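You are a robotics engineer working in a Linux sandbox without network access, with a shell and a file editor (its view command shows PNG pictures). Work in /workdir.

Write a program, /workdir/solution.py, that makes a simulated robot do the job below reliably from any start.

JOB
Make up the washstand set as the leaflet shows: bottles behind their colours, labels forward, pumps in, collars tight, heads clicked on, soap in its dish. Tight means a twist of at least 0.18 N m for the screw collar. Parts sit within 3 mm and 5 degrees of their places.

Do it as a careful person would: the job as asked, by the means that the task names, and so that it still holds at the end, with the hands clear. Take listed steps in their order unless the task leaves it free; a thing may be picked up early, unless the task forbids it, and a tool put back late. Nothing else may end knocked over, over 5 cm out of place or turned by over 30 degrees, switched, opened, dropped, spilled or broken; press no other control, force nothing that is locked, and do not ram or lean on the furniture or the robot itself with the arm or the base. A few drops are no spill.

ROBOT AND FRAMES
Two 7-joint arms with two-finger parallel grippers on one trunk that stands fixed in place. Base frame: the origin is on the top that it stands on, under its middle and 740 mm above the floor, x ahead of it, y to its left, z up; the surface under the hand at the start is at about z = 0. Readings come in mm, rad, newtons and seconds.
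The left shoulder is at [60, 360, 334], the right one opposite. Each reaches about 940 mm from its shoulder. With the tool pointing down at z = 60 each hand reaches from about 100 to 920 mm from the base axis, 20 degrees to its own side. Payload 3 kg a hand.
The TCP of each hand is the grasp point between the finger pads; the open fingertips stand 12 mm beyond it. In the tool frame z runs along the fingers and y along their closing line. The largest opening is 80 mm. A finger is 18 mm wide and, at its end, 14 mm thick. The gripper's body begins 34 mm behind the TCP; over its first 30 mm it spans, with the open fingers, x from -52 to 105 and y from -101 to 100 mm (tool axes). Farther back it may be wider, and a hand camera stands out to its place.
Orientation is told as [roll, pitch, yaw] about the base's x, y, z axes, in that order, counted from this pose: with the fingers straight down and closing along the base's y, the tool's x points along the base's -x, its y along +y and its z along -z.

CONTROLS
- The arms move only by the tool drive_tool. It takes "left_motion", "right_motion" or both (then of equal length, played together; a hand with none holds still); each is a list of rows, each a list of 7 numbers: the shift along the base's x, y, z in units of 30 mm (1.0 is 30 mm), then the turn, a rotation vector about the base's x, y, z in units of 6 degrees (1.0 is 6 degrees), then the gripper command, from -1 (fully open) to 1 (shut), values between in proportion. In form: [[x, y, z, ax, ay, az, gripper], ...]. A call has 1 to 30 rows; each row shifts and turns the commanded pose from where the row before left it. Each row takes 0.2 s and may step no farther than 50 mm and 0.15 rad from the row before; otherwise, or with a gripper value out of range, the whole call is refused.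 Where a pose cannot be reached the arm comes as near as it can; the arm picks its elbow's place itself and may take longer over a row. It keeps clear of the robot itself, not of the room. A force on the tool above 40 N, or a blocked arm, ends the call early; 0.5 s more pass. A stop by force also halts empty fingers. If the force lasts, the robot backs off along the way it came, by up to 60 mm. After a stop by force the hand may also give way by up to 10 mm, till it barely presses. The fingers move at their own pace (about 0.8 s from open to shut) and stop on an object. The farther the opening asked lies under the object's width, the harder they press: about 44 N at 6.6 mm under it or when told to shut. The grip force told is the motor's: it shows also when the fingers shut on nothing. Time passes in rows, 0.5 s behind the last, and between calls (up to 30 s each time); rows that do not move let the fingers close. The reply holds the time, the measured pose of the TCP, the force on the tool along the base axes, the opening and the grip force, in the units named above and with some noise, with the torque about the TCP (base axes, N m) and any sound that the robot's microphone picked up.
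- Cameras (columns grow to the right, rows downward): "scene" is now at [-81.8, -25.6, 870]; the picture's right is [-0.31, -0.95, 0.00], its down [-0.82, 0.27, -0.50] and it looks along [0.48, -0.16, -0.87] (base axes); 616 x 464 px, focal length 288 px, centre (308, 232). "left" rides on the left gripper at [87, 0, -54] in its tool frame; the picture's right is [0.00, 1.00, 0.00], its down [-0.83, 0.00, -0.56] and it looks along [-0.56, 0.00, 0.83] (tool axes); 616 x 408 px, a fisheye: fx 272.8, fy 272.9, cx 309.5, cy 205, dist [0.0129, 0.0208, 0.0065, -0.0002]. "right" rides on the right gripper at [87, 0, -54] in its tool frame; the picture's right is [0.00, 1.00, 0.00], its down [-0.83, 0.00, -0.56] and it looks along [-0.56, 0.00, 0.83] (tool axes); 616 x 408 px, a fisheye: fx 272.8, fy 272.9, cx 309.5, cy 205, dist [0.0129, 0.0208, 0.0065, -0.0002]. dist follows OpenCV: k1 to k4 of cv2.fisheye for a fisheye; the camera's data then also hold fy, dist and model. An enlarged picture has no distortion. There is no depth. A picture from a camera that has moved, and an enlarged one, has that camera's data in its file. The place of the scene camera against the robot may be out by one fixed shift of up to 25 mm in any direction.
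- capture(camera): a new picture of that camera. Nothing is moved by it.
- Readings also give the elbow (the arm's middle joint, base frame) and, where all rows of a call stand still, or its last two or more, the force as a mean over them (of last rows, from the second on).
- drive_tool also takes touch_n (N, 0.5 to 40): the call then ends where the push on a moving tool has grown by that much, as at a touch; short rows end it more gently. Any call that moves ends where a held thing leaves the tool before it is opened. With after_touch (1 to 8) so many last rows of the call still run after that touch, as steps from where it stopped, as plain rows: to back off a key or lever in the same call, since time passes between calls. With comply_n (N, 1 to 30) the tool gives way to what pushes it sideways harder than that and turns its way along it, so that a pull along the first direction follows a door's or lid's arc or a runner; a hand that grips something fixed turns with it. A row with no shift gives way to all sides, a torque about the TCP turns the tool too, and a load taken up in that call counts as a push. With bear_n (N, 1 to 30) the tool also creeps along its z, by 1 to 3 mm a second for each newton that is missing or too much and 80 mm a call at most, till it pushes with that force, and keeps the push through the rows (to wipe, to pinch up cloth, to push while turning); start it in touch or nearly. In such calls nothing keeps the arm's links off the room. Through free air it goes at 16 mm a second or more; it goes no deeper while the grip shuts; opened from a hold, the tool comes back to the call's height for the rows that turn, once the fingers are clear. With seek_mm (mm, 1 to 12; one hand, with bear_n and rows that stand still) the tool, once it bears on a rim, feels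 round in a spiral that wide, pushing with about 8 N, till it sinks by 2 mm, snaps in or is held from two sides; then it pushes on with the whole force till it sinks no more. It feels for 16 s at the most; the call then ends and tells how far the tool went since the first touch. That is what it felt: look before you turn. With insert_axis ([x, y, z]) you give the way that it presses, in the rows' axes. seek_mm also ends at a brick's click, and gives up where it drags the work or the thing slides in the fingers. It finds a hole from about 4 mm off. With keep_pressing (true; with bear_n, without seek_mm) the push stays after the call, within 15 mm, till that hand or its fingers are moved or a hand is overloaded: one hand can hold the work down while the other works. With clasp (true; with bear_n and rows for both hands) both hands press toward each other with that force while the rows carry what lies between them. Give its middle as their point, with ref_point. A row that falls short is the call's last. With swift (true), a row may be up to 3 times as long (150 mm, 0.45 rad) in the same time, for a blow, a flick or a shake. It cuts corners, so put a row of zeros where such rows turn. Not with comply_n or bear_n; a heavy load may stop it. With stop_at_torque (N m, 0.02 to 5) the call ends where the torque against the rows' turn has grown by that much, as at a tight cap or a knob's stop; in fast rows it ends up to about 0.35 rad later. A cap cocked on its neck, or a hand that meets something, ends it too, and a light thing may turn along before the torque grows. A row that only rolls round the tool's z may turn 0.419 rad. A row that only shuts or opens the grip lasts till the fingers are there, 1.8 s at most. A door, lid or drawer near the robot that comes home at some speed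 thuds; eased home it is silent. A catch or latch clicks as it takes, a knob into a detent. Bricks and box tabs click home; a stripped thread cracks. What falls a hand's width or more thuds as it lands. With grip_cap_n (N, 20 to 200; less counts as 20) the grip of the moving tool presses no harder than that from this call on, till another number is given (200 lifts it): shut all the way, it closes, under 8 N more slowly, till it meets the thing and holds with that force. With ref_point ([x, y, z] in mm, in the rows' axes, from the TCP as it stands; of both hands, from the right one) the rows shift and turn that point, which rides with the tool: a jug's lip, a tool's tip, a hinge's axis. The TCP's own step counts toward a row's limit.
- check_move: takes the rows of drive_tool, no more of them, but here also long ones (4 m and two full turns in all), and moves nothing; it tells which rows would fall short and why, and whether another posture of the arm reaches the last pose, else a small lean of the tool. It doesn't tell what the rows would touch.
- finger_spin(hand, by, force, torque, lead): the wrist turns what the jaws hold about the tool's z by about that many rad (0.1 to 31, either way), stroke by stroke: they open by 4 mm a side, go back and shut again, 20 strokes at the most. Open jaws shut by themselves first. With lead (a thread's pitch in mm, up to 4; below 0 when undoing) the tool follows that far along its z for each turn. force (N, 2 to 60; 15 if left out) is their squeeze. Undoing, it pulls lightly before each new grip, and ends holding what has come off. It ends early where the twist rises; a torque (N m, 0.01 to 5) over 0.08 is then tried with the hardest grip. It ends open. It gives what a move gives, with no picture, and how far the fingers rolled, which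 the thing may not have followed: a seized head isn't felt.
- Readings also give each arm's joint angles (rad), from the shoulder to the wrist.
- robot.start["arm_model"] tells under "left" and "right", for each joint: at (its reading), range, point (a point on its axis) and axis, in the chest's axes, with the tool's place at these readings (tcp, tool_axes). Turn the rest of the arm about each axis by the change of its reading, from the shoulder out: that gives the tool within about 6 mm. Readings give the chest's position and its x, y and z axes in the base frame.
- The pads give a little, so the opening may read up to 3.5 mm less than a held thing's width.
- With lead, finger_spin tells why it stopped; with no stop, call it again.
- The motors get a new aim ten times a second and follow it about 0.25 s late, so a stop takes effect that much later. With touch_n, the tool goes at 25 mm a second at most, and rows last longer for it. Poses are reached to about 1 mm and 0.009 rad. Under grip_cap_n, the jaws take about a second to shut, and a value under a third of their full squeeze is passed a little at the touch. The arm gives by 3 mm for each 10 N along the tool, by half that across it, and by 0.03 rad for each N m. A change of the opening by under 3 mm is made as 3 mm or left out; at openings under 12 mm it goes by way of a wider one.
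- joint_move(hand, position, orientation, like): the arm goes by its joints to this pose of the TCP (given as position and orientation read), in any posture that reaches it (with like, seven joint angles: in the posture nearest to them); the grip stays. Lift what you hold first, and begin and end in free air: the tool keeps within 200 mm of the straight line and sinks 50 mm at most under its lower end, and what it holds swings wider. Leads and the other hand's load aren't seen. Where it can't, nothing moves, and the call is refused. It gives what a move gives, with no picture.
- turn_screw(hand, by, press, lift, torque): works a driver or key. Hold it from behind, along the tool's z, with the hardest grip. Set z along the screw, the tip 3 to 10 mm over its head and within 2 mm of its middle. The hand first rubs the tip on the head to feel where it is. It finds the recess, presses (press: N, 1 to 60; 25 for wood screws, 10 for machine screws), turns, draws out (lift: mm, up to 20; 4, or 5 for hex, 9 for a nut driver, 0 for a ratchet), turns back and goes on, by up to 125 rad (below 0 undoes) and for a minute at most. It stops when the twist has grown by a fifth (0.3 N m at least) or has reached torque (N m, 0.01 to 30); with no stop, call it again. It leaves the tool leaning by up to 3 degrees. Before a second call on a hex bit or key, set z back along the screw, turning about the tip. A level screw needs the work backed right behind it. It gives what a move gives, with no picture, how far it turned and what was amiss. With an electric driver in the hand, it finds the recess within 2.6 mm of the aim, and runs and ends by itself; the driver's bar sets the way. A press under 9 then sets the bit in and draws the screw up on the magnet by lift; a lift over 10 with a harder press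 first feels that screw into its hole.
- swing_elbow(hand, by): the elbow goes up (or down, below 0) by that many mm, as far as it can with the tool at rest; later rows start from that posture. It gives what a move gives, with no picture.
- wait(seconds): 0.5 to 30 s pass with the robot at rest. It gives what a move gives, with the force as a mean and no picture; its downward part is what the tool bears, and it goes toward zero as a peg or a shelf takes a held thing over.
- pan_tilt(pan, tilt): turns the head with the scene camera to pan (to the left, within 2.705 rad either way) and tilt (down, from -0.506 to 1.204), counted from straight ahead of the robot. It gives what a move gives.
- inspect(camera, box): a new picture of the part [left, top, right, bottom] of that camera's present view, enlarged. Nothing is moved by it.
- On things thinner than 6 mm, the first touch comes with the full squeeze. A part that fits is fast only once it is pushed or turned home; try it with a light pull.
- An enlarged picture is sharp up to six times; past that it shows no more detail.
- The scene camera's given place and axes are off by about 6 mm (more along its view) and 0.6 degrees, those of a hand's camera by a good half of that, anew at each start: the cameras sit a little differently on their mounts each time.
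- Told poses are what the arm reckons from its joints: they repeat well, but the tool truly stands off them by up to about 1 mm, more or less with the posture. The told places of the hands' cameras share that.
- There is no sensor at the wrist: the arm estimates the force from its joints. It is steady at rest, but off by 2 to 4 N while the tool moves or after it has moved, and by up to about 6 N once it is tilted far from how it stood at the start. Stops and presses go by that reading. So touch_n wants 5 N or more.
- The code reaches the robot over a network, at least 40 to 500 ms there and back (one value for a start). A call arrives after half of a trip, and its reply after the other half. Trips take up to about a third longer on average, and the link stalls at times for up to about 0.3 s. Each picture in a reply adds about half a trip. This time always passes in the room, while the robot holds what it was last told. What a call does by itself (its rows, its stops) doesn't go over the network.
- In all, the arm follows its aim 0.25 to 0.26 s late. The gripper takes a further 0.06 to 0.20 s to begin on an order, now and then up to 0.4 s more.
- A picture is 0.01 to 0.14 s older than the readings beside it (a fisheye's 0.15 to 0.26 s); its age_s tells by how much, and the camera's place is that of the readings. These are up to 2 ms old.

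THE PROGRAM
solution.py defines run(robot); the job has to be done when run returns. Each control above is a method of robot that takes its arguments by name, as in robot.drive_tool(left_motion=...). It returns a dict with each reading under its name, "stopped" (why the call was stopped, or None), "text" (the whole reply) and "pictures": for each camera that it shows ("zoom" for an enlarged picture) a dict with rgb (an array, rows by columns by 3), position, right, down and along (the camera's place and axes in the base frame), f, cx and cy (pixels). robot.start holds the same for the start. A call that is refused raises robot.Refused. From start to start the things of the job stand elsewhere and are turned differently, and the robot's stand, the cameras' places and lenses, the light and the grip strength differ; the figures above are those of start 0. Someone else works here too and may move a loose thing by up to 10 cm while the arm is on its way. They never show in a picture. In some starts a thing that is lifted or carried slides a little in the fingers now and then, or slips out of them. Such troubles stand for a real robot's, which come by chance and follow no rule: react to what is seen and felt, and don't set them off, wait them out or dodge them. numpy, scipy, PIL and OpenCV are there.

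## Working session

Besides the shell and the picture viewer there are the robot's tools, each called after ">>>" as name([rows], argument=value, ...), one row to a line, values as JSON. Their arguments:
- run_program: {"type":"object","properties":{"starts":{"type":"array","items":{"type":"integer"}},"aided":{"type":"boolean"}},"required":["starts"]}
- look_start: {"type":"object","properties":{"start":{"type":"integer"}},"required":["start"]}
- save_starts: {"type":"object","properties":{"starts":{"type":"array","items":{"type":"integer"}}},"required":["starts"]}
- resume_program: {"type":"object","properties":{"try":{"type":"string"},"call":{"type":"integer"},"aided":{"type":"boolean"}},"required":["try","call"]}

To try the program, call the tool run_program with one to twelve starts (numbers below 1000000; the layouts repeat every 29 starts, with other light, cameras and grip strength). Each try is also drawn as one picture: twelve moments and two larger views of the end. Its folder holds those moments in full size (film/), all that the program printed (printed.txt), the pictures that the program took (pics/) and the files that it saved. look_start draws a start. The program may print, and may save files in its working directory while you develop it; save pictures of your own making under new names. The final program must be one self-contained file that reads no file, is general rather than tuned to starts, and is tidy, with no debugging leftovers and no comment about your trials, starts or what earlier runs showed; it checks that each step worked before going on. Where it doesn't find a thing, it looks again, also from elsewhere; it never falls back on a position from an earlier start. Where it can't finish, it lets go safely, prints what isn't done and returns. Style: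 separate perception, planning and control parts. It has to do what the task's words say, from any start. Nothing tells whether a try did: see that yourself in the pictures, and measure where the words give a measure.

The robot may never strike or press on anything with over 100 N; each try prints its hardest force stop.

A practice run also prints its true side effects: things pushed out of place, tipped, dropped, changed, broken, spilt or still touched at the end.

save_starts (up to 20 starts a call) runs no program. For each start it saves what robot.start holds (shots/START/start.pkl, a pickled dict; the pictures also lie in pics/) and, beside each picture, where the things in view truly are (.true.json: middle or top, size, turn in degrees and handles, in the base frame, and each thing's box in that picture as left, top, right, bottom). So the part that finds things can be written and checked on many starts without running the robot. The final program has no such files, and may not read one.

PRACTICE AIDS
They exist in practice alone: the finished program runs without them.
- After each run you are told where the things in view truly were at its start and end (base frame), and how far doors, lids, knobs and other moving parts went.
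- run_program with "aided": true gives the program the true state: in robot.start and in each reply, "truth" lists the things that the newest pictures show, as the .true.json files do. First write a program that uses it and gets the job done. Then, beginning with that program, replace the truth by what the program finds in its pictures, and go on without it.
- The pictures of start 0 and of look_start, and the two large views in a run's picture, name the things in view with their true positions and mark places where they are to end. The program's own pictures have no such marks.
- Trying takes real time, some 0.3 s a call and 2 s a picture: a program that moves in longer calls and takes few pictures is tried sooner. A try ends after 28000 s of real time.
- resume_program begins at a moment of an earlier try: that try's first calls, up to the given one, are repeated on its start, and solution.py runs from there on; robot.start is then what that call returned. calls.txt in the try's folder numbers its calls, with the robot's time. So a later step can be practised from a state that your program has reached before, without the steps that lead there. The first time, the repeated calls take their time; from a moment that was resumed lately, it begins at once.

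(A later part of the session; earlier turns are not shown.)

```bash
cd /workdir; sed -n 1,290p src/p4_plan.py
```

```text
# ======================================================================================
# Planning
# ======================================================================================

SHOULDER, LEFT_SHOULDER = np.array([[60.0, -360.0, 334.0], [60.0, 360.0, 334.0]])
JOINT_RANGE = np.array([[-2.862, -1.728, -2.862, 0.105, -2.862, -0.576, -3.648],
                        [2.862, 1.728, 2.862, 3.037, 2.862, 3.124, 2.077]])
JOINT_RESERVE = np.array([0.1, 0.1, 0.1, 0.02, 0.1, 0.08, 0.08])
PAD_DEPTH = 3.0              # the pads' middle lies this far beyond the TCP
FOOT_ROOM = 23.0             # the robot refuses to bring its hand nearer than this to the arm's foot
FAR = 60.0                   # clearances beyond this count alike


def azimuth_of(points):
    return np.arctan2(points[..., 1] - SHOULDER[1], points[..., 0] - SHOULDER[0])


def radius_of(points):
    return np.linalg.norm(points[..., :2] - SHOULDER[:2], axis=-1)


def heading_of(tool):
    return np.arctan2(-tool[..., 0, 1], tool[..., 1, 1])


def distances(tools, tool):
    """How far tool poses are from one pose, in mm; a turn counts by what it does to the hand's ends."""
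    return np.linalg.norm((tools - tool)[..., :3, :], axis=-2) @ (100, 100, 0, 1)


def arm_frames(joints):
    """The tool's pose, the elbow, the wrist and the wrist's bending axis for rows of joint angles."""
    q1, q2, q3, q4, q5, q6, q7 = joints.T
    upper_arm = turn(2, q1) @ turn(1, q2) @ turn(2, q3)
    forearm = upper_arm @ turn(1, q4)
    hand = forearm @ turn(2, q5) @ turn(1, q6)
    elbow = SHOULDER + upper_arm @ (82.5, 0, 316)
    wrist = elbow + forearm @ (-82.5, 0, 384)
    return make_pose(wrist + hand @ (-88, 0, 207), hand @ turn(2, q7)), elbow, wrist, hand[..., 1]


def own_gaps(joints):
    """How much room the forearm and the hand leave to the arm's own shoulder and column."""
    tools, elbow, wrist, axis = arm_frames(joints)
    hinge = 72 * turn(2, joints[:, 0])[:, :, 1]
    shoulder = SHOULDER + np.stack([hinge, -hinge] + [0 * hinge - drop * UP for drop in (0, 80, 160)])
    balls = [(0.75 * wrist + 0.25 * elbow + 80 * axis, 104), (wrist + 60 * axis, 143), (wrist - 45 * axis, 124)]
    balls += [(tools[:, :3] @ (*centre, 1), reach) for centre, reach in (
        ((0, 0, -215), 146), ((0, 75, -75), 144), ((0, -75, -75), 144), ((90, 0, -65), 134))]
    return np.min([np.linalg.norm(shoulder - centre, axis=2).min(0) - reach for centre, reach in balls], 0)


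def postures(tools):
    """For each tool pose the easiest joint angles that reach it, and how strained they are (inf: none do).

    The last joint is tried all over its range; the other six then follow in closed form.
    """
    if len(tools) > 300:
        return tuple(map(np.concatenate, zip(*map(postures, np.array_split(tools, 2)))))
    tip, middle = tools[:, :3, 3], JOINT_RANGE.mean(0)
    q7 = (azimuth_of(tip) - heading_of(tools))[:, None] + np.tile(np.arange(-180, 180, 6) * DEG, 2)
    branch = np.repeat((1, -1), q7.shape[1] // 2)
    hand = tools[:, None, :3, :3] @ turn(2, -q7)
    span = tip[:, None] - hand @ (-88, 0, 207) - SHOULDER
    upper, lower = np.hypot(82.5, 316), np.hypot(82.5, 384)
    with np.errstate(invalid='ignore'):
        q4 = (np.arccos(((span ** 2).sum(2) - upper ** 2 - lower ** 2) / (2 * upper * lower))
              + np.arctan2(82.5, 316) + np.arctan2(82.5, 384))
        in_forearm = turn(1, -q4) @ (82.5, 0, 316) + (-82.5, 0, 384)
        x, y, z = np.einsum('nkij,nki->jnk', hand, span)
        q6 = branch * np.arccos(in_forearm[..., 2] / np.hypot(x, z)) - np.arctan2(x, z)
        q5 = np.arctan2(0, in_forearm[..., 0]) - np.arctan2(y, x * np.cos(q6) + z * np.sin(q6))
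        arm = hand @ turn(1, -q6) @ turn(2, -q5) @ turn(1, -q4)
        side = np.where(arm[..., 2, 0] > 0, -1, 1)
        q1 = np.arctan2(side * arm[..., 1, 2], side * arm[..., 0, 2])
        q2 = side * np.arccos(np.clip(arm[..., 2, 2], -1, 1))
        q3 = np.arctan2(side * arm[..., 2, 1], -side * arm[..., 2, 0])
        joints = middle + wrap(np.stack([q1, q2, q3, q4, q5, q6, q7], -1) - middle)
        spare = np.minimum(joints - JOINT_RANGE[0], JOINT_RANGE[1] - joints) / JOINT_RESERVE
        strain = (2 * ramp(spare, 4, 1).sum(2) + 0.4 * q3 ** 2 + joints[..., 4] ** 2
                  + 20 * ramp((arm @ (82.5, 0, 316))[..., 2], 200, 0))
        strain[~(spare > 1).all(2)] = np.inf
    live = np.isfinite(strain)
    room = own_gaps(joints[live])
    strain[live] += np.where(room > 2, 2 * ramp(room, 30, 0), np.inf)
    rows, best = np.arange(len(tools)), strain.argmin(1)
    return np.nan_to_num(joints[rows, best]), strain[rows, best]


def box_gaps(tools, boxes, points, as_drums=False, far=FAR):
    """For each tool pose, the least distance from the boxes that ride on it to the points."""
    gaps = np.full(len(tools), far)
    boxes = np.array(boxes, np.float32)
    low, high = boxes[:, 0].min(0) - far, boxes[:, 1].max(0) + far
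    for index, tool in enumerate(tools):
        local = ((points - tool[:3, 3]) @ tool[:3, :3]).astype(np.float32)
        if as_drums:
            local[:, 0], local[:, 1] = np.hypot(local[:, 0], local[:, 1]), 0
        local = local[((local > low) & (local < high)).all(1)]
        if len(local):
            beyond = np.maximum(boxes[:, 0, None] - local, local - boxes[:, 1, None])
            distances = np.linalg.norm(np.maximum(beyond, 0), axis=2) + np.minimum(beyond.max(2), 0)
            gaps[index] = min(far, distances.min())
    return gaps


def forearm_gaps(joints, points):
    """For each posture, the least distance to the points from the wrist's hub, a drum, and from the forearm."""
    def squares(centres):
        return (centres ** 2).sum(1)[:, None] + (points ** 2).sum(1) - 2 * centres @ points.T
    _, elbow, wrist, axis = arm_frames(joints)
    hub = wrist + 33 * axis
    along = axis @ points.T - (hub * axis).sum(1)[:, None]
    beyond = np.maximum([np.sqrt(abs(squares(hub) - along ** 2)) - 55, abs(along) - 92], 0)
    gaps = [np.hypot(*beyond).min(1, initial=FAR), hub[:, 2] - 55 * np.hypot(*axis.T[:2]) - 92 * abs(axis[:, 2])]
    for share, aside in ((0.3, 60), (0.3, -40), (0.6, 20), (0.6, -20)):
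        centres = wrist + share * (elbow - wrist) + aside * axis
        gaps += [np.sqrt(squares(centres).min(1, initial=1e6)) - 66, centres[:, 2] - 66]
    return np.min(gaps, 0)


def table_gaps(tools, boxes):
    corners = np.vstack([box_corners(extent) for extent in boxes])
    return (tools[:, 2, :3] @ corners.T).min(1) + tools[:, 2, 3]


class Obstacles:
    """The things that the arm has to miss. Hosts are those that the fingers work on; way is how the hand rises."""

    def __init__(self, scene, without=None, hosts=(), way=UP):
        def skins(group):
            return np.vstack([place(thing.pose, thing.shape.skin) for thing in group])
        self.all, self.foreign = skins(scene.others(without)), skins(scene.others(without, *hosts))
        self.tall = self.all[(self.all[:, 2] > 90) & (radius_of(self.all) > 110)]
        self.foot, self.barred, self.way = skins([scene.foot]), scene.barred, way

    def clearance(self, tools, joints, opening, load=None):
        """The least gap from fingers, hand, forearm and load (its grasp and boxes) to anything."""
        if not len(tools):
            return np.zeros(0)
        low, high = tools[:, :3, 3].min(0), tools[:, :3, 3].max(0)

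        def near(points, reach):
            return points[np.linalg.norm(points - np.clip(points, low, high), axis=1) < reach + FAR]
        fingers = finger_boxes(opening)
        gaps = [box_gaps(tools, fingers, near(self.foreign, 80)), table_gaps(tools, fingers) + 3,
                box_gaps(tools, HAND_BOXES, near(self.all, 180)), table_gaps(tools, HAND_BOXES),
                box_gaps(tools, HAND_BOXES, near(self.foot, 180), far=FAR + FOOT_ROOM) - FOOT_ROOM,
                box_gaps(tools, WRIST_DRUMS, near(self.tall, 300), as_drums=True)]
        if load:
            carried = tools @ inverse(load[0])
            gaps += [box_gaps(carried, load[1], near(self.foreign, 140)), table_gaps(carried, load[1])]
        return np.min(gaps + [forearm_gaps(joints, near(self.tall, 480))], 0)

    def costs(self, tools, opening, rises=(0,), least=2.5):
        """How awkward each tool pose is, also when lifted by the rises; inf where it can't be had."""
        costs = np.zeros(len(tools))
        for rise in rises:
            live = np.flatnonzero(np.isfinite(costs))
            lifted = shifted(tools[live], rise * self.way)
            joints, strain = postures(lifted)
            gaps, reached = np.zeros(len(live)), np.isfinite(strain)
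            gaps[reached] = self.clearance(lifted[reached], joints[reached], opening)
            for tool in self.barred:
                strain += 15 * ramp(distances(lifted, tool), 110, 30)
            costs[live] = np.where(gaps > least, np.maximum(costs[live], strain + 30 / np.maximum(gaps, 1)), np.inf)
        return costs


@dataclass
class Grasps:
    """Ways to hold a part. Those of one family are alike once the part is in its place."""
    poses: np.ndarray        # the tool in the part's frame
    widths: np.ndarray
    families: np.ndarray
    costs: np.ndarray


def grasps_of(kind, upright, cramped=False):
    """The grasps on a standing part, or the wider choice for one that has to be stood up or is hard to get at."""
    leans, depths = (kind.leans, (0,)) if upright else (range(-140, 141, 10), (0, 4))
    grips, offsets = kind.grips, (0,)
    if cramped:
        leans, depths, offsets = range(-32, 57, 3) if upright else leans, (0, 4), (-7, 7)
        if not kind.look_alike and upright:
            grips = [(heading + aside, *rest) for heading, *rest in grips for aside in (-5, 0, 5)]
    spout = np.vstack([tube((0, -y, 17.8), (0, -y - 1, 17.8), 3.3) for y in range(13, 36, 3)])
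    rows, families = [], {}
    for (heading, width, y, cost), lean, depth, offset in itertools.product(grips, leans, depths, offsets):
        rotation = tool_rotation(heading * DEG, lean * DEG)
        height = max(kind.grip_height, kind.tip_floor + 9 * np.cos(lean * DEG) + 9.5 * abs(np.sin(lean * DEG)))
        if abs(lean) > 90:       # from beneath, on a part that is upside down
            height = kind.shape.bounds[1, 2] - 1.5 + 9 * np.cos(lean * DEG) - 9.5 * abs(np.sin(lean * DEG))
        pads = (0, y, height) + offset * turn(2, heading * DEG)[:, 0]
        pose = make_pose(pads - (PAD_DEPTH + depth) * rotation[:, 2], rotation)
        if kind is HEADS and y == 0 and box_gaps(pose[None], finger_boxes(width), spout)[0] < 1:
            continue
        mirrored = kind.symmetry == 180 and heading >= 180
        family = (heading % kind.symmetry if kind.symmetry else 0, -y if mirrored else y, lean, depth, offset)
        rows.append((pose, width, families.setdefault(family, len(families)),
                     cost + (lean / 18) ** 2 * upright + depth / 2))
    return Grasps(*map(np.array, zip(*rows)))


def grasp_costs(obstacles, grasps, pose, play, rises, wanted=None):
    """The cost of each grasp on a part at this pose, with the fingers so much wider than the part."""
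    tools = pose @ grasps.poses
    usable = (abs(tools[:, 2, 1]) < 0.3) & (tools[:, 2, 2] < -0.1) & (True if wanted is None else wanted)
    costs = np.full(len(tools), np.inf)
    for width in set(grasps.widths[usable]):
        group = usable & (grasps.widths == width)
        costs[group] = obstacles.costs(tools[group], min(80, width + play), rises)
    return costs


def best_pairs(grasps, picks, puts):
    """(cost, grasp to pick with, grasp to put down with) for each family, the cheapest first."""
    pairs = []
    for family in set(grasps.families):
        members = np.flatnonzero(grasps.families == family)
        pick, put = members[picks[members].argmin()], members[puts[members].argmin()]
        pairs.append((picks[pick] + puts[put] + grasps.costs[pick], pick, put))
    return sorted(pair for pair in pairs if np.isfinite(pair[0]))


def routes_over(start, goal):
    """The straight way between two postures, then ways that pass ever higher over the table."""
    yield [start, goal]
    for height, reach in itertools.product((155, 225, 265, 315, 370, 430), (700, 430)):
        overs = arm_frames(np.array([start, goal]))[0]
        overs[:, 2, 3] = np.maximum(overs[:, 2, 3], height)
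        radii, outward = radius_of(overs[:, :3, 3]), turn(2, azimuth_of(overs[:, :3, 3]))[:, :, 0]
        overs[:, :3, 3] -= np.maximum(radii - reach, 0)[:, None] * outward
        for _ in range(5):
            joints, strain = postures(overs)
            overs[:, :3, 3] += 25 * (strain > 3)[:, None] * outward
        if np.isfinite(strain).all():
            yield [start, *joints, goal]


def search_route(is_free, start, goal):
    """A way between two postures from two random trees that grow toward easy postures and toward each other."""
    random = np.random.default_rng(0)
    azimuths = random.uniform(-1.5, 1.7, 300)
    easy, strain = postures(np.array([
        make_pose(place(flat_pose(*SHOULDER[:2], 0, azimuth), random.uniform((280, 0, 100), (600, 0, 450))),
                  tool_rotation(random.uniform(-np.pi, np.pi), random.uniform(-0.4, 0.4))) for azimuth in azimuths]))
    trees = [[[start]], [[goal]]]        # a node is the whole way to it
    for index, target in enumerate(easy[strain < 4]):
        own, other = trees[index % 2], trees[1 - index % 2]
        for _ in range(4):
            way = min(own, key=lambda way: np.linalg.norm(way[-1] - target))
            step = way[-1] + random.uniform(0.15, 0.9) * unit(unit(target - way[-1]) + random.normal(0, 0.25, 7))
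            if not is_free([way[-1], step]):
                break
            own.append(way + [step])
            rest = min(other, key=lambda way: np.linalg.norm(way[-1] - step))
            if is_free([step, rest[-1]]):
                route = own[-1] + rest[::-1]
                return route[::-1] if index % 2 else route
    return None


def way_out(is_free, room, start):
    """Postures that lead out of a cramped one, by small random steps toward more room, height and ease."""
    def ease(joints):
        tools = arm_frames(joints)[0]
        return (np.minimum(room(tools, joints), 35) + 0.5 * np.minimum(own_gaps(joints), 35)
                + 0.25 * np.minimum(tools[:, 2, 3], 280) + 0.15 * np.minimum(radius_of(tools[:, :3, 3]), 360)
                - 40 * tools[:, 2, 2] - abs(joints[:, [2, 4]]) @ (5, 10))
    random, way, trend = np.random.default_rng(0), [start], np.zeros(7)
    for _ in range(30):
        steps = random.normal(0, 1, (40, 7)) * random.uniform(0.01, 0.1, (40, 1)) * (1, 1, 1, 1, 2, 2, 2)
        steps += random.uniform(0, 1.5, (40, 1)) * trend
        tries = np.clip(way[-1] + np.vstack([np.zeros(7), steps]), JOINT_RANGE[0] + 0.015, JOINT_RANGE[1] - 0.015)
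        eases = ease(tries)
        best = next((index for index in np.argsort(-eases)[:6]
                     if eases[index] > eases[0] + 0.5 and is_free([way[-1], tries[index]])), None)
        trend = trend / 2 if best is None else tries[best] - way[-1]
        if best is not None:
            way.append(tries[best])
    return way


def shortened(route, is_free):
    """The route without the postures that it can do without."""
    short = [0]
    while short[-1] < len(route) - 1:
```

```bash
cd /workdir; sed -n 291,540p src/p4_plan.py
```

```text
        here = short[-1]
        fars = np.unique(np.geomspace(1, len(route) - 1 - here, 9).round().astype(int))[:0:-1] + here
        short.append(next((far for far in fars if is_free([route[here], route[far]])), here + 1))
    return [route[index] for index in short]


def plan_route(obstacles, start, goal, opening, load=None):
    """Postures that lead from the start posture to the goal posture, clear of the things and of the arm itself.

    If it can, the route passes over the height of a bottle, since a bottle may not be where it was seen.
    """
    def room(tools, joints):
        return obstacles.clearance(tools, joints, opening, load)
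    start = np.clip(start, JOINT_RANGE[0] + 0.015, JOINT_RANGE[1] - 0.015)
    ends = np.array([start, goal])
    end_tools = arm_frames(ends)[0]
    end_gaps, own_room = room(end_tools, ends), min(0, own_gaps(ends).min() - 1)
    steepest = min(np.cos(50 * DEG), -end_tools[:, 2, 2].max() - 0.1)
    lowest = table_gaps(end_tools @ inverse(load[0]), load[1]) if load else end_tools[:, 2, 3] - 12
    hang = (end_tools[:, 2, 3] - lowest).max()

    def is_free(route):
        samples = np.vstack([np.linspace(a, b, 2 + int((abs(b - a) / (*6 * [0.05], 0.15)).max()))
                             for a, b in zip(route, route[1:])])
        tools = arm_frames(samples)[0]
        under_way = np.linalg.norm(tools[:, None, :2, 3] - end_tools[:, :2, 3], axis=2).min(1) > 40
        if (((samples < JOINT_RANGE[0] + 0.01) | (samples > JOINT_RANGE[1] - 0.01)).any()
                or own_gaps(samples).min() < own_room or -tools[:, 2, 2].max() < steepest
                or (tools[under_way, 2, 3] - hang < floor).any()):
            return False
        wanted = np.minimum(end_gaps, 0.7 * end_gaps) + margin / 300 * distances(tools[:, None], end_tools) - 2
        wanted = np.minimum(margin, wanted.min(1))
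        return all((room(tools[part], samples[part]) >= wanted[part]).all() for part in (np.s_[2::6], np.s_[:]))

    for floor, margin in ((NECK_TOP + 12, 25), (0, 25), (0, 9)):
        route = next(filter(is_free, routes_over(start, goal)), None)
        if not route and not floor:
            out, home = (way_out(is_free, room, end) for end in ends)
            middle = next(filter(is_free, routes_over(out[-1], home[-1])), None) or search_route(is_free, out[-1], home[-1])
            route = middle and out[:-1] + middle + home[-2::-1]
        if route:
            return shortened(route, is_free)
    raise NoWay('there is no free way for the arm')


def view_poses(target, distance, headings, leans):
    """Tool poses from which the camera has the target in the part of its view that is free of the fingers."""
    rotations = np.array([tool_rotation(heading, lean) for heading in headings for lean in leans])
    sight = np.array([-np.sin(24 * DEG), 0, np.cos(24 * DEG)])
    return make_pose(target - rotations @ (CAMERA_IN_TOOL[:3, 3] + distance * sight), rotations)


def survey_poses(variant):
    """Tool poses high over the table whose pictures together show all of it. Each variant has its own."""
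    stations = [(-62, 21), (-40, -6), (-18, 21), (4, -6), (26, 21), (44, -6), (70, -2), (70, 21)]
    aside, reach, height = [(0, 330, 380), (-10, 390, 370), (8, 360, 340)][variant % 3]
    return [make_pose(place(flat_pose(*SHOULDER[:2], 0, (azimuth + aside) * DEG), (reach, 0, height)),
                      tool_rotation((azimuth + aside) * DEG, lean * DEG)) for azimuth, lean in stations]


def plan_view(scene, joints, points, distance=230, heading=None, leans=(-10, 5, 20, 35), lowest=175, normals=None):
    """A tool pose near the present posture with a clear view of the points, about from the heading if given.

    Points that have normals are only seen from the side that they face.
    """
    headings = np.arange(0, 360, 30) * DEG if heading is None else heading + np.arange(-45, 46, 15) * DEG
    obstacles, screens, best = Obstacles(scene), scene.screens(), (np.inf, None)
    for farther in (0, 60, 130):
        tools = view_poses(points.mean(0), distance + farther, headings, np.array(leans) * DEG)
        costs = obstacles.costs(tools, 80, least=18) + np.where(tools[:, 2, 3] < lowest, np.inf, farther / 15)
        costs += 0.5 * np.linalg.norm(postures(tools)[0] - joints, axis=1)
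        if heading is not None:
            costs += 4 * abs(wrap(heading_of(tools) - heading))
        for cost, tool in zip(costs[costs < best[0]], tools[costs < best[0]]):
            eye = place(tool, CAMERA_IN_TOOL[:3, 3])
            unseen = blocked(eye, points + 0.1 * (eye - points), screens)
            if normals is not None:
                unseen |= (unit(eye - points) * normals).sum(1) < 0.3
            if unseen.mean() < 0.85 and cost + 30 * unseen.mean() < best[0]:
                best = (cost + 30 * unseen.mean(), tool)
    if best[1] is None:
        raise Trouble('there is no place to look from')
    return best[1]


PICK_PLAY, PUT_PLAY = 16, 10         # by so much the fingers open wider than the part
LOW_HOVER = 10
DETOUR = 14                          # the cost of putting a part down on its way


@dataclass
class Transfer:
    """A way to take a part: the tool in the part's frame when it grips, and as it counts from then on."""
    cost: float
    part: Thing
    pick: np.ndarray
    put: np.ndarray
    width: float
    direct: bool = True      # the part can go on to its seat without being put down
    cramped: bool = False    # the hand has room only close to the grasp

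    @property
    def hover(self):
        return LOW_HOVER if self.cramped else HOVER

    @property
    def lift(self):
        return LOW_HOVER if self.cramped else self.part.kind.lift


def pick_costs(scene, part, grasps, hosts, wanted=None, cramped=False):
    hosts = [part] + [host for host in hosts if np.linalg.norm((host.middle - part.middle)[:2]) < host.shape.radius]
    rises = (0, LOW_HOVER) if cramped else {0, HOVER, part.kind.lift}
    return grasp_costs(Obstacles(scene, hosts=hosts), grasps, part.pose, PICK_PLAY, rises, wanted)


def put_costs(scene, part, grasps, seat, wanted=None):
    obstacles = Obstacles(scene, part, seat.hosts, seat.way())
    return grasp_costs(obstacles, grasps, seat.goal(), PUT_PLAY, {0, HOVER, seat.rise}, wanted)


def plan_transfers(scene, part, seat):
    """The ways to take a part straight to its seat, one for each family of grasps."""
    grasps = grasps_of(part.kind, part.upright)
    picks = pick_costs(scene, part, grasps, seat.hosts + seat.sources)
    puts = put_costs(scene, part, grasps, seat, np.isin(grasps.families, grasps.families[np.isfinite(picks)]))
    return [Transfer(cost, part, grasps.poses[pick], grasps.poses[put], grasps.widths[pick])
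            for cost, pick, put in best_pairs(grasps, picks, puts)]


def open_places(scene, part, count=5):
    """A few bare places on the table that are easy to reach and far from the other things."""
    things = Obstacles(scene, part).all
    room = cKDTree(things[things[:, 2] < 300, :2]).query(scene.bare)[0]
    merits = (np.minimum(room, 120) - 0.15 * abs(radius_of(scene.bare) - 450)
              - 0.03 * np.linalg.norm(scene.bare - part.pose[:2, 3], axis=1))
    chosen = []
    for index in np.argsort(-merits):
        if room[index] > 50 and all(np.linalg.norm(scene.bare[index] - other) > 60 for other in chosen):
            chosen.append(scene.bare[index])
    return chosen[:count]


def aside_poses(scene, part, grasp, width):
    """(cost, pose) for places in the open where a part held by this grasp can be let go, upright if that can be."""
    obstacles, places = Obstacles(scene, part), open_places(scene, part)
    beneath = unit(grasp[:3, 2] * (1, 1, 0))
    for down in (-UP, beneath):
        if places and down @ grasp[:3, 2] > 0.4:
            rest = part.shape.resting(down)
            goals = np.array([flat_pose(*spot, 0, yaw * DEG) @ rest for spot in places for yaw in ALL_ROUND[::2]])
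            costs = obstacles.costs(goals @ grasp, min(80, width + PUT_PLAY), (0, HOVER))
            costs += np.repeat(np.arange(len(places)), len(goals) // len(places))
            if np.isfinite(costs.min()):
                return [(costs[index], goals[index]) for index in np.argsort(costs)[:np.isfinite(costs).sum()]]
    return []


def plan_aside(scene, part, grasp, width, seat=None):
    """The pose in which to put a part down for a while; if its seat is given, one from which it gets there well."""
    choices = aside_poses(scene, part, grasp, width)[:24]
    if not choices:
        raise Trouble(f'there is no place to put the {part.name} down')
    if seat is None or not part.front_known or tilt_of(choices[0][1]) > DEG:
        return choices[0][1]
    grasps, later, moved = grasps_of(part.kind, True), copy.copy(scene), copy.copy(part)
    later.things = scene.others(part) + [moved]
    puts = put_costs(scene, part, grasps, seat)
    wanted = np.isin(grasps.families, grasps.families[np.isfinite(puts)])

    def onward(choice):
        cost, moved.pose = choice
        return cost + min([99] + [pair[0] for pair in best_pairs(grasps, pick_costs(later, moved, grasps, [], wanted), puts)])
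    return min(choices, key=onward)[1]


def hemmed_in(scene, caddy):
    """The small loose parts that will be much harder to grip once the bottles stand in the caddy with their pumps."""
    def cost(state, part):
        grasps = grasps_of(part.kind, part.upright)
        return (pick_costs(state, part, grasps, []) + grasps.costs).min()
    later = copy.copy(scene)
    later.things = scene.others(*scene.loose(BOTTLES), *scene.loose(INSERTS))
    for x, (shape, height) in itertools.product(POCKET_X, ((BOTTLE, 0), (INSERT, NECK_TOP))):
        later.add('', shape, caddy.pose @ flat_pose(x, POCKET_Y, POCKET_FLOOR + height))
    return [part for kind in (COLLARS, HEADS, SOAPS) for part in scene.loose(kind)
            if cost(later, part) > 12 and cost(later, part) >= cost(scene, part) + 2]


def plan_rescue(scene, part, hosts):
    """The best ways, if there are any, to take a part such that it can be put down in the open."""
    plans = []
    for cramped in (False, True):
        if cramped and (any(plan.cost < 2 * DETOUR + 10 for plan in plans) or part.pose[2, 3] > 100):
            break
        grasps = grasps_of(part.kind, part.upright, cramped)
        leans = np.arccos(-grasps.poses[:, 2, 2]) / DEG
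        costs = pick_costs(scene, part, grasps, hosts, cramped=cramped) + grasps.costs + np.maximum(leans - 40, 0) / 4
        for index in np.argsort(costs)[:min(12, np.isfinite(costs).sum())]:
            grasp, width = grasps.poses[index], grasps.widths[index]
            if aside_poses(scene, part, grasp, width):
                plans.append(Transfer(costs[index] + DETOUR + 10 * cramped, part, grasp, grasp, width, False, cramped))
                break
    return plans


def peep_pose(obstacles, tool, opening, load, points):
    """A pose at or beside the given one from which the load leaves the points in view."""
    away = turn(2, heading_of(tool))[:, 0]
    tools = np.array([shifted(tool, aside * away + up * UP)
                      for aside, up in ((0, 0), (15, 0), (30, 0), (30, 20), (45, 15), (0, 30), (60, 25))])
    joints, strain = postures(tools)
    gaps = obstacles.clearance(tools, joints, opening, load)
    costs = np.arange(len(tools)) * 0.02
    for index, pose in enumerate(tools):
        screens = [(pose, hand_screens(opening)), (pose @ inverse(load[0]), np.array(load[1]) + [[-3], [3]])]
        costs[index] += blocked(place(pose, CAMERA_IN_TOOL[:3, 3]), points, screens).mean()
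    costs[1:][np.isinf(strain[1:]) | (gaps[1:] < min(8, gaps[0] - 0.5))] = np.inf
    return tools[costs.argmin()]


def plan_strokes(scene, stack, collar):
    """The tool in the collar's frame at the start of a clockwise stroke, and the angle free for the stroke."""
    grasps, obstacles = grasps_of(COLLARS, True), Obstacles(scene, hosts=stack)
    grasps.poses = raised(grasps.poses, 1.5)
    tight = flat_pose(*collar.pose[:2, 3], POCKET_FLOOR + COLLAR_TIGHT)
    costs = grasp_costs(obstacles, grasps, tight, 12, (0, HOVER)) + grasps.costs
    wrists = postures(tight @ grasps.poses)[0][:, 6]
    best = (np.inf, None, 0)
    for family in set(grasps.families):
        members = np.flatnonzero(grasps.families == family)
        for first, steps in itertools.product(range(len(members)), (2, 3, 4, 6, 8)):
            span = members[(first - np.arange(steps + 1)) % len(members)]
            cost = costs[span].max() + 30 / steps
            if cost < best[0] and (abs(np.diff(wrists[span])) < 0.7).all():
                best = (cost, grasps.poses[span[0]], steps * 2 * np.pi / len(members))
    if best[1] is None:
        raise Trouble('there is no room to turn the collar')
    return best[1:]


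def plan_regrip(scene, stack, start, goal):
    """The grasp, and its width, with which a head on its pump can be turned from one pose to another."""
    grasps, obstacles = grasps_of(HEADS, True), Obstacles(scene, hosts=stack)
    costs = grasps.costs + sum(grasp_costs(obstacles, grasps, pose, PICK_PLAY, (0, HOVER)) for pose in (start, goal))
    if np.isinf(costs.min()):
        raise Trouble('there is no room to grip the head on its pump')
    return grasps.poses[costs.argmin()], grasps.widths[costs.argmin()]
```

```bash
cd /workdir; cat src/p1b_models.py src/p3_find.py
```

```text
def rounded_square(half, radius, z):
    quarter = np.linspace(0, np.pi / 2, 7)
    arc = np.stack([half - radius * (1 - np.cos(quarter)), half - radius * (1 - np.sin(quarter)), np.full(7, z)], 1)
    return np.vstack([arc @ turn(2, k * np.pi / 2).T for k in range(4)])


def finger_boxes(opening, margin=0.0):
    half, grow = opening / 2, np.array([[-margin], [margin]])
    return [np.sort(extent * (1, side, 1), 0) + grow for side in (-1, 1) for extent in (
        box(9.5, (half, half + 15), (-6, 12)),
        box(10, (half + 4, half + 21), (-18, -6)),
        box(10.5, (half + 10, half + 27), (-34, -18)))]


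# The hand without its fingers, in the tool frame: body, block, camera on its stalk, cable and knob.
HAND_BOXES = [box(21, 102, (-60, -34)), box(24, 104, (-112, -60)), box((-52, 0), 19, (-82, -43)),
              box((0, 80), 6, (-98, -64)), box((76, 100), 14, (-82, -46)), box((76, 109), 14, (-72, -57)),
              box(8, (0, 104), (-126, -112)), box(26, (-91, 0), (-158, -112))]
WRIST_DRUMS = [box(33, 1, (-108, -85)), box(45, 1, (-300, -108))]      # round about the tool's axis


def hand_screens(opening):
    """What of the hand hides things from its own camera."""
    return finger_boxes(opening, 1.3) + [box((-30, 22), 105, (-110, -33))]


# The caddy's front is its -y side; so are a bottle's label and a head's spout.
BOTTLE_COLOURS = ('yellow', 'green', 'purple')
POCKET_X, POCKET_Y, POCKET_FLOOR = (-80.0, 0.0, 80.0), 35.4, 12.0
MARK_Y, BLOCK_TOP, LEDGE_TOP = -2.0, 36.0, 18.2
DISH = np.array([0.0, -45.0, 12.0])
STAND_HOLES, STAND_TOP = (-60.0, 0.0, 60.0), 124.0
BOARD_TOP = 8.0
NECK_TOP = 113.0             # this and the next heights count from the bottle's foot
STEM_TOP = NECK_TOP + 34.0
COLLAR_LOOSE, COLLAR_TIGHT = 107.5, 100.0
HEAD_HOME = 135.0
THREAD_PITCH = 2.9

CADDY = Shape(
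    pieces=[], boxes=[box(122, (-6.3, 73), (0, BLOCK_TOP)), box(122, (-73, -6.3), (0, LEDGE_TOP))],
    creases=np.vstack([rectangle(0, 33.35, 122, 39.65, BLOCK_TOP)[1:], rectangle(0, -49, 122, 24, LEDGE_TOP)[[0, 1, 3]],
                       rectangle(*DISH[:2], 34.65, 23.7, LEDGE_TOP),
                       *[rectangle(x, POCKET_Y, 28.2, 28.2, BLOCK_TOP) for x in POCKET_X]]))
BOTTLE = Shape(
    pieces=[np.vstack([rounded_square(*level) for level in (
        (22, 1, 0), (24.8, 2.5, 1.5), (26, 3.6, 5), (26, 3.6, 83.5), (24.9, 3.6, 88), (21, 3.6, 93))]),
        lathe((11.9, 93), (11.9, NECK_TOP))],
    boxes=[box(26, 26, (0, 91)), box(12, 12, (91, NECK_TOP))], creases=loop(ring(8.9, NECK_TOP)))
INSERT = Shape(
    pieces=[lathe((12.15, 0), (12.15, 2.6)), lathe((7, 2.6), (7, 14.5), (6, 15.5)), lathe((4, 15.5), (4, 32.6), (3.1, 33.9)),
            lathe((7.8, 0), (7.8, -34.5), (2.65, -48)), lathe((2.65, -48), (2.65, -105))],
    boxes=[box(12, 12, (0, 2.6)), box(7, 7, (-45, 15.5)), box(4, 4, (-105, 34))])
COLLAR = Shape(pieces=[lathe((15.85, 0), (15.95, 18.4))], boxes=[box(15, 15, (0, 18.4))],
               creases=np.vstack([loop(ring(7.8, 18.4)), loop(ring(13.3, 0))]))
HEAD = Shape(
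    pieces=[lathe((7.9, 0), (7.9, 11.8)), lathe((12.35, 11.8), (12.85, 12.3), (12.85, 22), (12.35, 22.7), (6, 23.7)),
            tube((0, 0, 17.8), (0, -31, 17.8), 3.3), tube((0, -30, 18.3), (0, -34.8, 13.6), 3)],
    boxes=[box(7.8, 7.8, (0, 12)), box(12, 12, (12, 24)), box(3.3, (-36, 0), (12, 21))])
SOAP = Shape(pieces=[rounded_box(31.05, 20.1, 0, 23.8, 5.2)], boxes=[box(31, 20, (0, 24))])
STAND = Shape([], [box(100, 40, (0, 10)), box(100, 18, (0, STAND_TOP))])
LEAFLET = Shape(
    pieces=[], boxes=[box(208, 95 * (1 - level / 8), (33 * level - 33, 33 * level - 1)) for level in range(1, 8)],
    creases=loop([(-210, -96.5, 0), (210, -96.5, 0), (210, 0, 265), (-210, 0, 265)]),
    skin=np.vstack([sheet((-210, -97, 0), (420, 0, 0), (0, 96, 265), (16, 7)),
                    sheet((-210, 97, 0), (420, 0, 0), (0, -96, 265), (40, 20))]))
WALL = Shape([], [box(380, (70, 72), (0, 700))])      # a bound for the wall behind the leaflet, in its frame
MAST = Shape([], [box(42, 42, (0, 80)), box((-110, 74), 29, (75, 104))]
             + [box((-24 - z / 8, 26 - z / 9), 16 + z / 60, (z, z + 100)) for z in range(100, 900, 100)])
ARM_FOOT = Shape([], [box((-155, 0), 97, (0, 40)), box((-140, 0), 75, (0, 140)), box(72, 72, (0, 400))])
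ARM_FOOT.skin = np.vstack([box_skin(extent, 18) for extent in ARM_FOOT.boxes[:2]]
                          + [ring(73 if z < 150 else 64, z, 28) for z in range(0, 400, 15)])
PARKED_HAND = Shape([], [box(125, 125, (-20, 300))])


@dataclass(eq=False)
class Kind:
    """How parts of one sort look, lie and may be gripped."""
    name: str
    shape: Shape
    grip_height: float       # of the pads' middle on the part
    tip_floor: float         # the fingertips stay above this height on the part
    grips: list              # the hand's heading on the part (degrees), width, y of the pads' middle, cost
    leans: tuple             # of the hand on the upright part, in degrees
    symmetry: int            # the part fits its place after a turn by this many degrees; 0: after any
    look_alike: int          # its outline is the same after a turn by this many degrees; 0: after any
    downs: list              # the directions of it that can point down when it rests, the usual one first
    squeeze: float           # N
    lift: float              # it is taken up straight by so many mm


ALL_ROUND = range(0, 360, 15)
LEANS = (-30, -20, -10, 0, 10, 20, 27, 34, 41, 48, 54)
HOVER = 55                   # the hand looks from so far above its grasp
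BOTTLES = Kind('bottle', BOTTLE, 82, 72, [(heading, 52, 0, 0) for heading in (0, 90, 180, 270)], LEANS, 360, 90,
               [-UP, (1, 0, 0)], 26, HOVER)
INSERTS = Kind('pump', INSERT, 13.5, 4.2, [(heading, 14, 0, 0) for heading in ALL_ROUND], LEANS[:-1], 0, 0,
               [(1, 0, -0.09)], 24, 120)
COLLARS = Kind('collar', COLLAR, 15, 3.5, [(heading, 32, 0, 0) for heading in ALL_ROUND], LEANS, 0, 0,
               [-UP, (1, 0, 0), UP], 22, HOVER)
HEADS = Kind('head', HEAD, 17, 3.5,
             [(side + off, 25.4, 0, (off / 25) ** 2) for side in (90, 270) for off in range(-36, 37, 12)]
             + [(side, 49, -11.7, 8) for side in (0, 180)], LEANS, 360, 360,
             [-UP, UP] + [(side * x, -0.28, z) for side in (-1, 1) for x, z in ((0.96, 0), (0.88, -0.37))], 48, HOVER)
SOAPS = Kind('soap', SOAP, 20, 11,
             [(side, 62, y, abs(y) / 4) for side in (90, 270) for y in (-8, -4, 0, 4, 8)]
             + [(side, 40, 0, 0) for side in (0, 180)], (-25, -15, -6, -3) + LEANS, 180, 180, [-UP, (0, 1, 0)], 20, HOVER)


@dataclass(eq=False)
class Thing:
    name: str
    shape: Shape
    pose: np.ndarray
    colour: str = None
    kind: Kind = None
    seated: bool = False     # it is in its place in the set
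    fast: bool = False       # it is screwed tight or clicked on
    front_known: bool = True

    @property
    def corners(self):
        return place(self.pose, box_corners(self.shape.bounds))

    @property
    def middle(self):
        return place(self.pose, self.shape.middle)

    @property
    def upright(self):
        return tilt_of(self.pose) < 20 * DEG

    @property
    def screen(self):
        return self.pose, self.shape.boxes


CELL = 4.0
TABLE = np.stack(np.meshgrid(np.arange(-120, 880, CELL), np.arange(-840, 300, CELL), indexing='ij'), -1)
ON_TABLE = (30, 30, 0.01, 1e-4, 1e-4, 0.3)       # the slack of a thing that stands on the table


def table_points(height):
    return np.dstack([TABLE, np.full(TABLE.shape[:2], height)]).reshape(-1, 3)


def patch(x, y):
    """Points all over a rectangle, given by its spans."""
    (left, near), (right, far) = box(x, y, 0)[:, :2]
    return sheet((left, near), np.array((right - left, 0)), np.array((0, far - near)), (2, 2))


def wood_tints(pictures):
    """The usual tints of the table, from the stretch before the arm where most of it is bare."""
    points = table_points(0)[::7]
    points = points[(abs(points[:, 0] - 330) < 230) & (abs(points[:, 1] + 280) < 330)]
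    return np.median(np.vstack([read(tints(picture.rgb), picture.project(points[picture.shows(points)])[None])[0]
                                for picture in pictures if picture.shows(points).any()]), 0)


def plan_views(pictures, colours, height, blockers=()):
    """Maps of the table: how like each colour a place at this height looks in the pictures that show it."""
    points = table_points(height)
    sums, weights = np.zeros((len(colours),) + TABLE.shape[:2]), 1e-9
    for picture in pictures:
        sights = points - picture.eye
        weight = picture.shows(points, blockers) * (sights[:, 2] / (sights ** 2).sum(1)) ** 2 * 1e5
        weight, pixels = weight.reshape(TABLE.shape[:2]), picture.project(points).reshape(TABLE.shape)
        sums += [weight * read(picture.map(colour), pixels) for colour in colours]
        weights += weight
    return (sums / weights).astype(np.float32)


def match_pattern(terms, angles):
    """The flat pose at which a pattern suits best, and how well. Its terms are (map, points, weight)."""
    half = int(max(np.linalg.norm(points, axis=1).max() for _, points, _ in terms) / CELL) + 1
    best = (-np.inf, None)
    for angle in angles:
        score = 0
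        for chart, points, weight in terms:
            cells = np.round(points @ turn(2, angle)[:2, :2].T / CELL).astype(int) + half
            kernel = np.zeros((2 * half + 1,) * 2, np.float32)
            np.add.at(kernel, tuple(cells.T), weight / len(points))
            score = score + cv2.filter2D(chart, -1, kernel, borderType=cv2.BORDER_CONSTANT)
        if score.max() > best[0]:
            best = (score.max(), flat_pose(*TABLE.reshape(-1, 2)[score.argmax()], 0, angle))
    return best


def find_leaflet(pictures, blockers):
    """The leaflet, by its pale foot edge with wood before it and on both sides."""
    pale, wood = plan_views(pictures, ('pale', 'wood'), 0, blockers)
    sides = np.vstack([patch((-250, -216), (-20, 12)), patch((216, 250), (-20, 12))])
    score, pose = match_pattern([(pale - wood, patch(208, (2, 22)), 1), (wood - pale, patch(208, (-22, -2)), 1),
                                 (wood - pale, sides, 0.6)], np.arange(-180, 30, 3) * DEG)
    pose = pose @ flat_pose(0, 96.5)
    return score / 2.6, fit_pose(pictures, LEAFLET, 'pale', pose, ON_TABLE, blockers, COARSE).pose


def find_caddy(pictures, blockers):
    """The caddy, as a pale slab on the wood with a row of coloured marks across its middle."""
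    pale, *marks = plan_views(pictures, ('pale',) + BOTTLE_COLOURS, 30, blockers)
    around = np.vstack([patch(140, (80, 92)), patch(140, (-92, -80)), patch((128, 140), 80), patch((-140, -128), 80)])
    row = np.vstack([patch((x - 20, x + 20), 4) for x in POCKET_X])
    score, pose = match_pattern([(pale, patch(120, 70), 1), (pale, around, -1), (sum(marks), row, 1)],
                                np.arange(0, 180, 4) * DEG)
    fits = [fit_pose(pictures, CADDY, 'pale', pose @ flat_pose(0, 0, 0, way), ON_TABLE, blockers, COARSE + FINE[:2])
            for way in (0, np.pi)]
    return score / 2, max(fits, key=lambda fit: fit.sharp).pose


def find_stand(pictures, blockers):
    """The pumps' stand, by the row of pale pump tops on its wooden beam."""
    pale, wood = plan_views(pictures, ('pale', 'wood'), STAND_TOP + 4, blockers)
    tops = np.vstack([patch((x - 8, x + 8), 8) for x in STAND_HOLES])
    between = np.vstack([patch((x - 8, x + 8), 14) for x in (-86, -30, 30, 86)])
    score, pose = match_pattern([(pale, tops, 1), (wood - pale, between, 0.5)], np.arange(0, 180, 4) * DEG)
    return score / 1.5, pose


def find_spots(pictures, colour, height, radius, things):
    """Places where something of this colour and size may lie outside the known things, the likeliest first."""
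    def blurred(chart, reach):
        return cv2.GaussianBlur(chart, (0, 0), reach / CELL)
    own, wood = plan_views(pictures, (colour, 'wood'), height, [thing.screen for thing in things])
    peaks = (blurred(own, 0.55 * radius) - blurred(own, 2 * radius)) * ramp(blurred(wood, 3 * radius), 0.1, 0.6)
    highest = cv2.dilate(peaks, np.ones((2 * int(radius / CELL) + 1,) * 2))
    cells = np.flatnonzero((peaks == highest) & (peaks > 0.07))
    cells = cells[np.argsort(-peaks.flat[cells])]
    return list(zip(peaks.flat[cells], table_points(height)[cells]))


def find_bare_table(pictures, things):
    """Places amid the things where nothing but the table's wood is seen for some way around."""
    wood = plan_views(pictures, ('wood',), 0, [thing.screen for thing in things])[0]
    amid = np.zeros(wood.shape, np.uint8)
    cells = np.array([(thing.pose[:2, 3] - TABLE[0, 0]) / CELL for thing in things], np.int32)
    cv2.fillConvexPoly(amid, cv2.convexHull(cells[:, ::-1].copy()), 1)
    bare = cv2.erode(cv2.blur(wood, (5, 5)), np.ones((17, 17))) * amid
    return TABLE[::4, ::4][bare[::4, ::4] > 0.5]


def is_there(pictures, part):
    """Whether wide pictures show a part's colour at its place, or don't show that place at all."""
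    bulk = place(part.pose, part.shape.bulk)[None]
    readings = [max(picture.likeness(shade, bulk)[0] for shade in SHADES.get(part.colour, [part.colour]))
                for picture in pictures if picture.shows(bulk)[0]]
    return not readings or np.mean(readings) > 0.4


def mark_colours(pictures, caddy):
    """The colour of the mark before each pocket."""
    def likeness(colour, x):
        mark = place(caddy.pose, sheet((x - 18, MARK_Y - 2, BLOCK_TOP), np.array((36, 0, 0)), np.array((0, 4, 0)), (4, 4)))
        return sum(picture.likeness(colour, mark).mean() for picture in pictures if picture.shows(mark).all())
    return max(itertools.permutations(BOTTLE_COLOURS), key=lambda order: sum(map(likeness, order, POCKET_X)))


def side_patch(bottle, side, heights=(42, 60)):
    """Points on a side of a bottle, counted from its front on round, and the way that this side faces."""
    pose = bottle.pose @ flat_pose(0, 0, 0, side * np.pi / 2)
    points = sheet((-15, -26, heights[0]), np.array((30, 0, 0)), np.ptp(heights) * UP, (4, 4))
    return place(pose, points), -pose[:3, 1]


def label_signs(pictures, bottle, blockers):
    """For each side of a bottle, how much it looks labelled (nan: not seen)."""
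    signs = np.full(4, np.nan)
    for side in range(4):
        (label, normal), (plain, _), readings = side_patch(bottle, side), side_patch(bottle, side, (80, 84)), []
        for picture in pictures:
            facing, shown = unit(picture.eye - label.mean(0)) @ normal, picture.shows(label, blockers)
            body = picture.likeness(bottle.colour, plain).mean()
            if facing > 0.2 and shown.mean() > 0.5 and body > 0.6:
                readings.append((body - picture.likeness(bottle.colour, label[shown]).mean(), facing))
        if readings:
            values, weights = zip(*readings)
            signs[side] = np.average(values, weights=weights)
    return signs


def label_side(signs):
    """The side that bears the label, or None while that is open."""
    labelled, plain = np.flatnonzero(signs > 0.55), np.flatnonzero(signs < 0.25)
    if len(labelled) == 1:
        return labelled[0]
    return 6 - plain.sum() if len(plain) == 3 else None


def resting_slack(kind, pose, height=1.0):
    """How far a part that rests on something may be from where it is thought to be."""
    if abs(pose[2, 2]) < 0.9999:
        return 20, 20, max(height, 3), 0.1, 0.1, 0.4
    return 20, 20, height, 0.003, 0.003, 0.3 if kind.look_alike else 1e-4


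def identify(picture, kinds, colour, spot, blockers):
    """The kind and the fit that best explain what is seen at a spot. The usual ways to rest are preferred."""
    def guesses(kind, down):
        rest, sight = kind.shape.resting(down), spot - picture.eye
        for angle in np.arange(0, (kind.look_alike or 1) if abs(down[2]) == 1 else 360, 15) * DEG:
            pose = flat_pose(0, 0, 4 * (kind is HEADS), angle) @ rest
            bulk = place(pose, kind.shape.bulk)
            pose = shifted(pose, spot + sight * (bulk[2] - spot[2]) / sight[2] - bulk)
            yield slid_onto(picture, kind.shape, colour, pose, 9 + kind.shape.radius / 2)

    best = (-np.inf, None, Fit(None))
    for choice, handicap in ((np.s_[:1], 0), (np.s_[1:], 0.06)):
        for kind in kinds:
            tries = sorted((guess for down in kind.downs[choice] for guess in guesses(kind, down)),
                           key=lambda guess: -guess[0])
            for _, pose in tries[:8 if handicap else 4]:
                slack = resting_slack(kind, pose, 0.3 if kind is BOTTLES else 3)
                fit = fit_pose([picture], kind.shape, colour, pose, slack, blockers, COARSE[2:] + FINE)
                best = max(best, (fit.score - handicap, kind, fit), key=lambda entry: entry[0])
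        if best[0] > 0.75 and best[2].sharp > 0.85:
            break
    return best[1:]


def fit_held(picture, part, grasp, blockers):
    """Fits a part in the fingers, which may have slid or swivelled between the pads since the grasp."""
    tool, pads = picture.hand[0], PAD_DEPTH * UP
    across = tool[:3, 1]
    level = unit(np.cross(across, UP))
    axes = np.stack([level, across, np.cross(level, across)], 1)
    slack = (0.8, 0.6, 2, 1.5 * DEG, 3 * DEG, (8 if part.kind is HEADS else 1.5) * DEG)
    best = (-np.inf, None)
    for slide, swivel in itertools.product((0, 4, 8, 13, 20), (0, -4, 4, -9, 9, -15, 15, -24, 24)):
        pose = raised(tool @ make_pose(pads, turn(1, swivel * DEG)) @ make_pose(-pads) @ inverse(grasp), -slide)
        fit = fit_pose([picture], part.shape, part.colour, pose, slack, blockers, COARSE[3:] + FINE, axes,
                       place(inverse(pose) @ tool, pads))
        merit = fit.sharp + 0.3 * fit.score - 0.005 * (slide + abs(swivel))
        best = max(best, (merit, fit), key=lambda pair: pair[0])
        if best[0] > 1.12:
            break
    return best[1]


class Scene:
    """What is known to be on the table."""

    def __init__(self):
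        self.things = [Thing('mast', MAST, np.eye(4))]
        self.foot = self.add('arm foot', ARM_FOOT, flat_pose(*SHOULDER[:2]))
        self.add('arm foot', ARM_FOOT, flat_pose(*LEFT_SHOULDER[:2]))
        self.bare = None         # places on the table where a part can be put down
        self.barred = []         # tool poses that have let the arm down

    def add(self, *arguments):
        self.things.append(Thing(*arguments))
        return self.things[-1]

    def others(self, *left_out):
        return [thing for thing in self.things if thing not in left_out]

    def screens(self, *left_out):
        return [thing.screen for thing in self.others(*left_out)]

    def fixed(self):
        return [thing for thing in self.things if thing.seated or not thing.kind]

    def count(self, kind, colour=None):
        return sum(thing.kind is kind and colour in (None, thing.colour) for thing in self.things)

    def part_at(self, point):
        """The part that stands or lies at a point of the table, if there is one."""
        for part in self.things:
            if part.kind and np.linalg.norm((place(part.pose, part.shape.skin) - point)[:, :2], axis=1).min() < 9:
                return part
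        return None

    def loose(self, kind, colour=None):
        return [thing for thing in self.things
                if thing.kind is kind and not thing.seated and colour in (None, thing.colour)]
```

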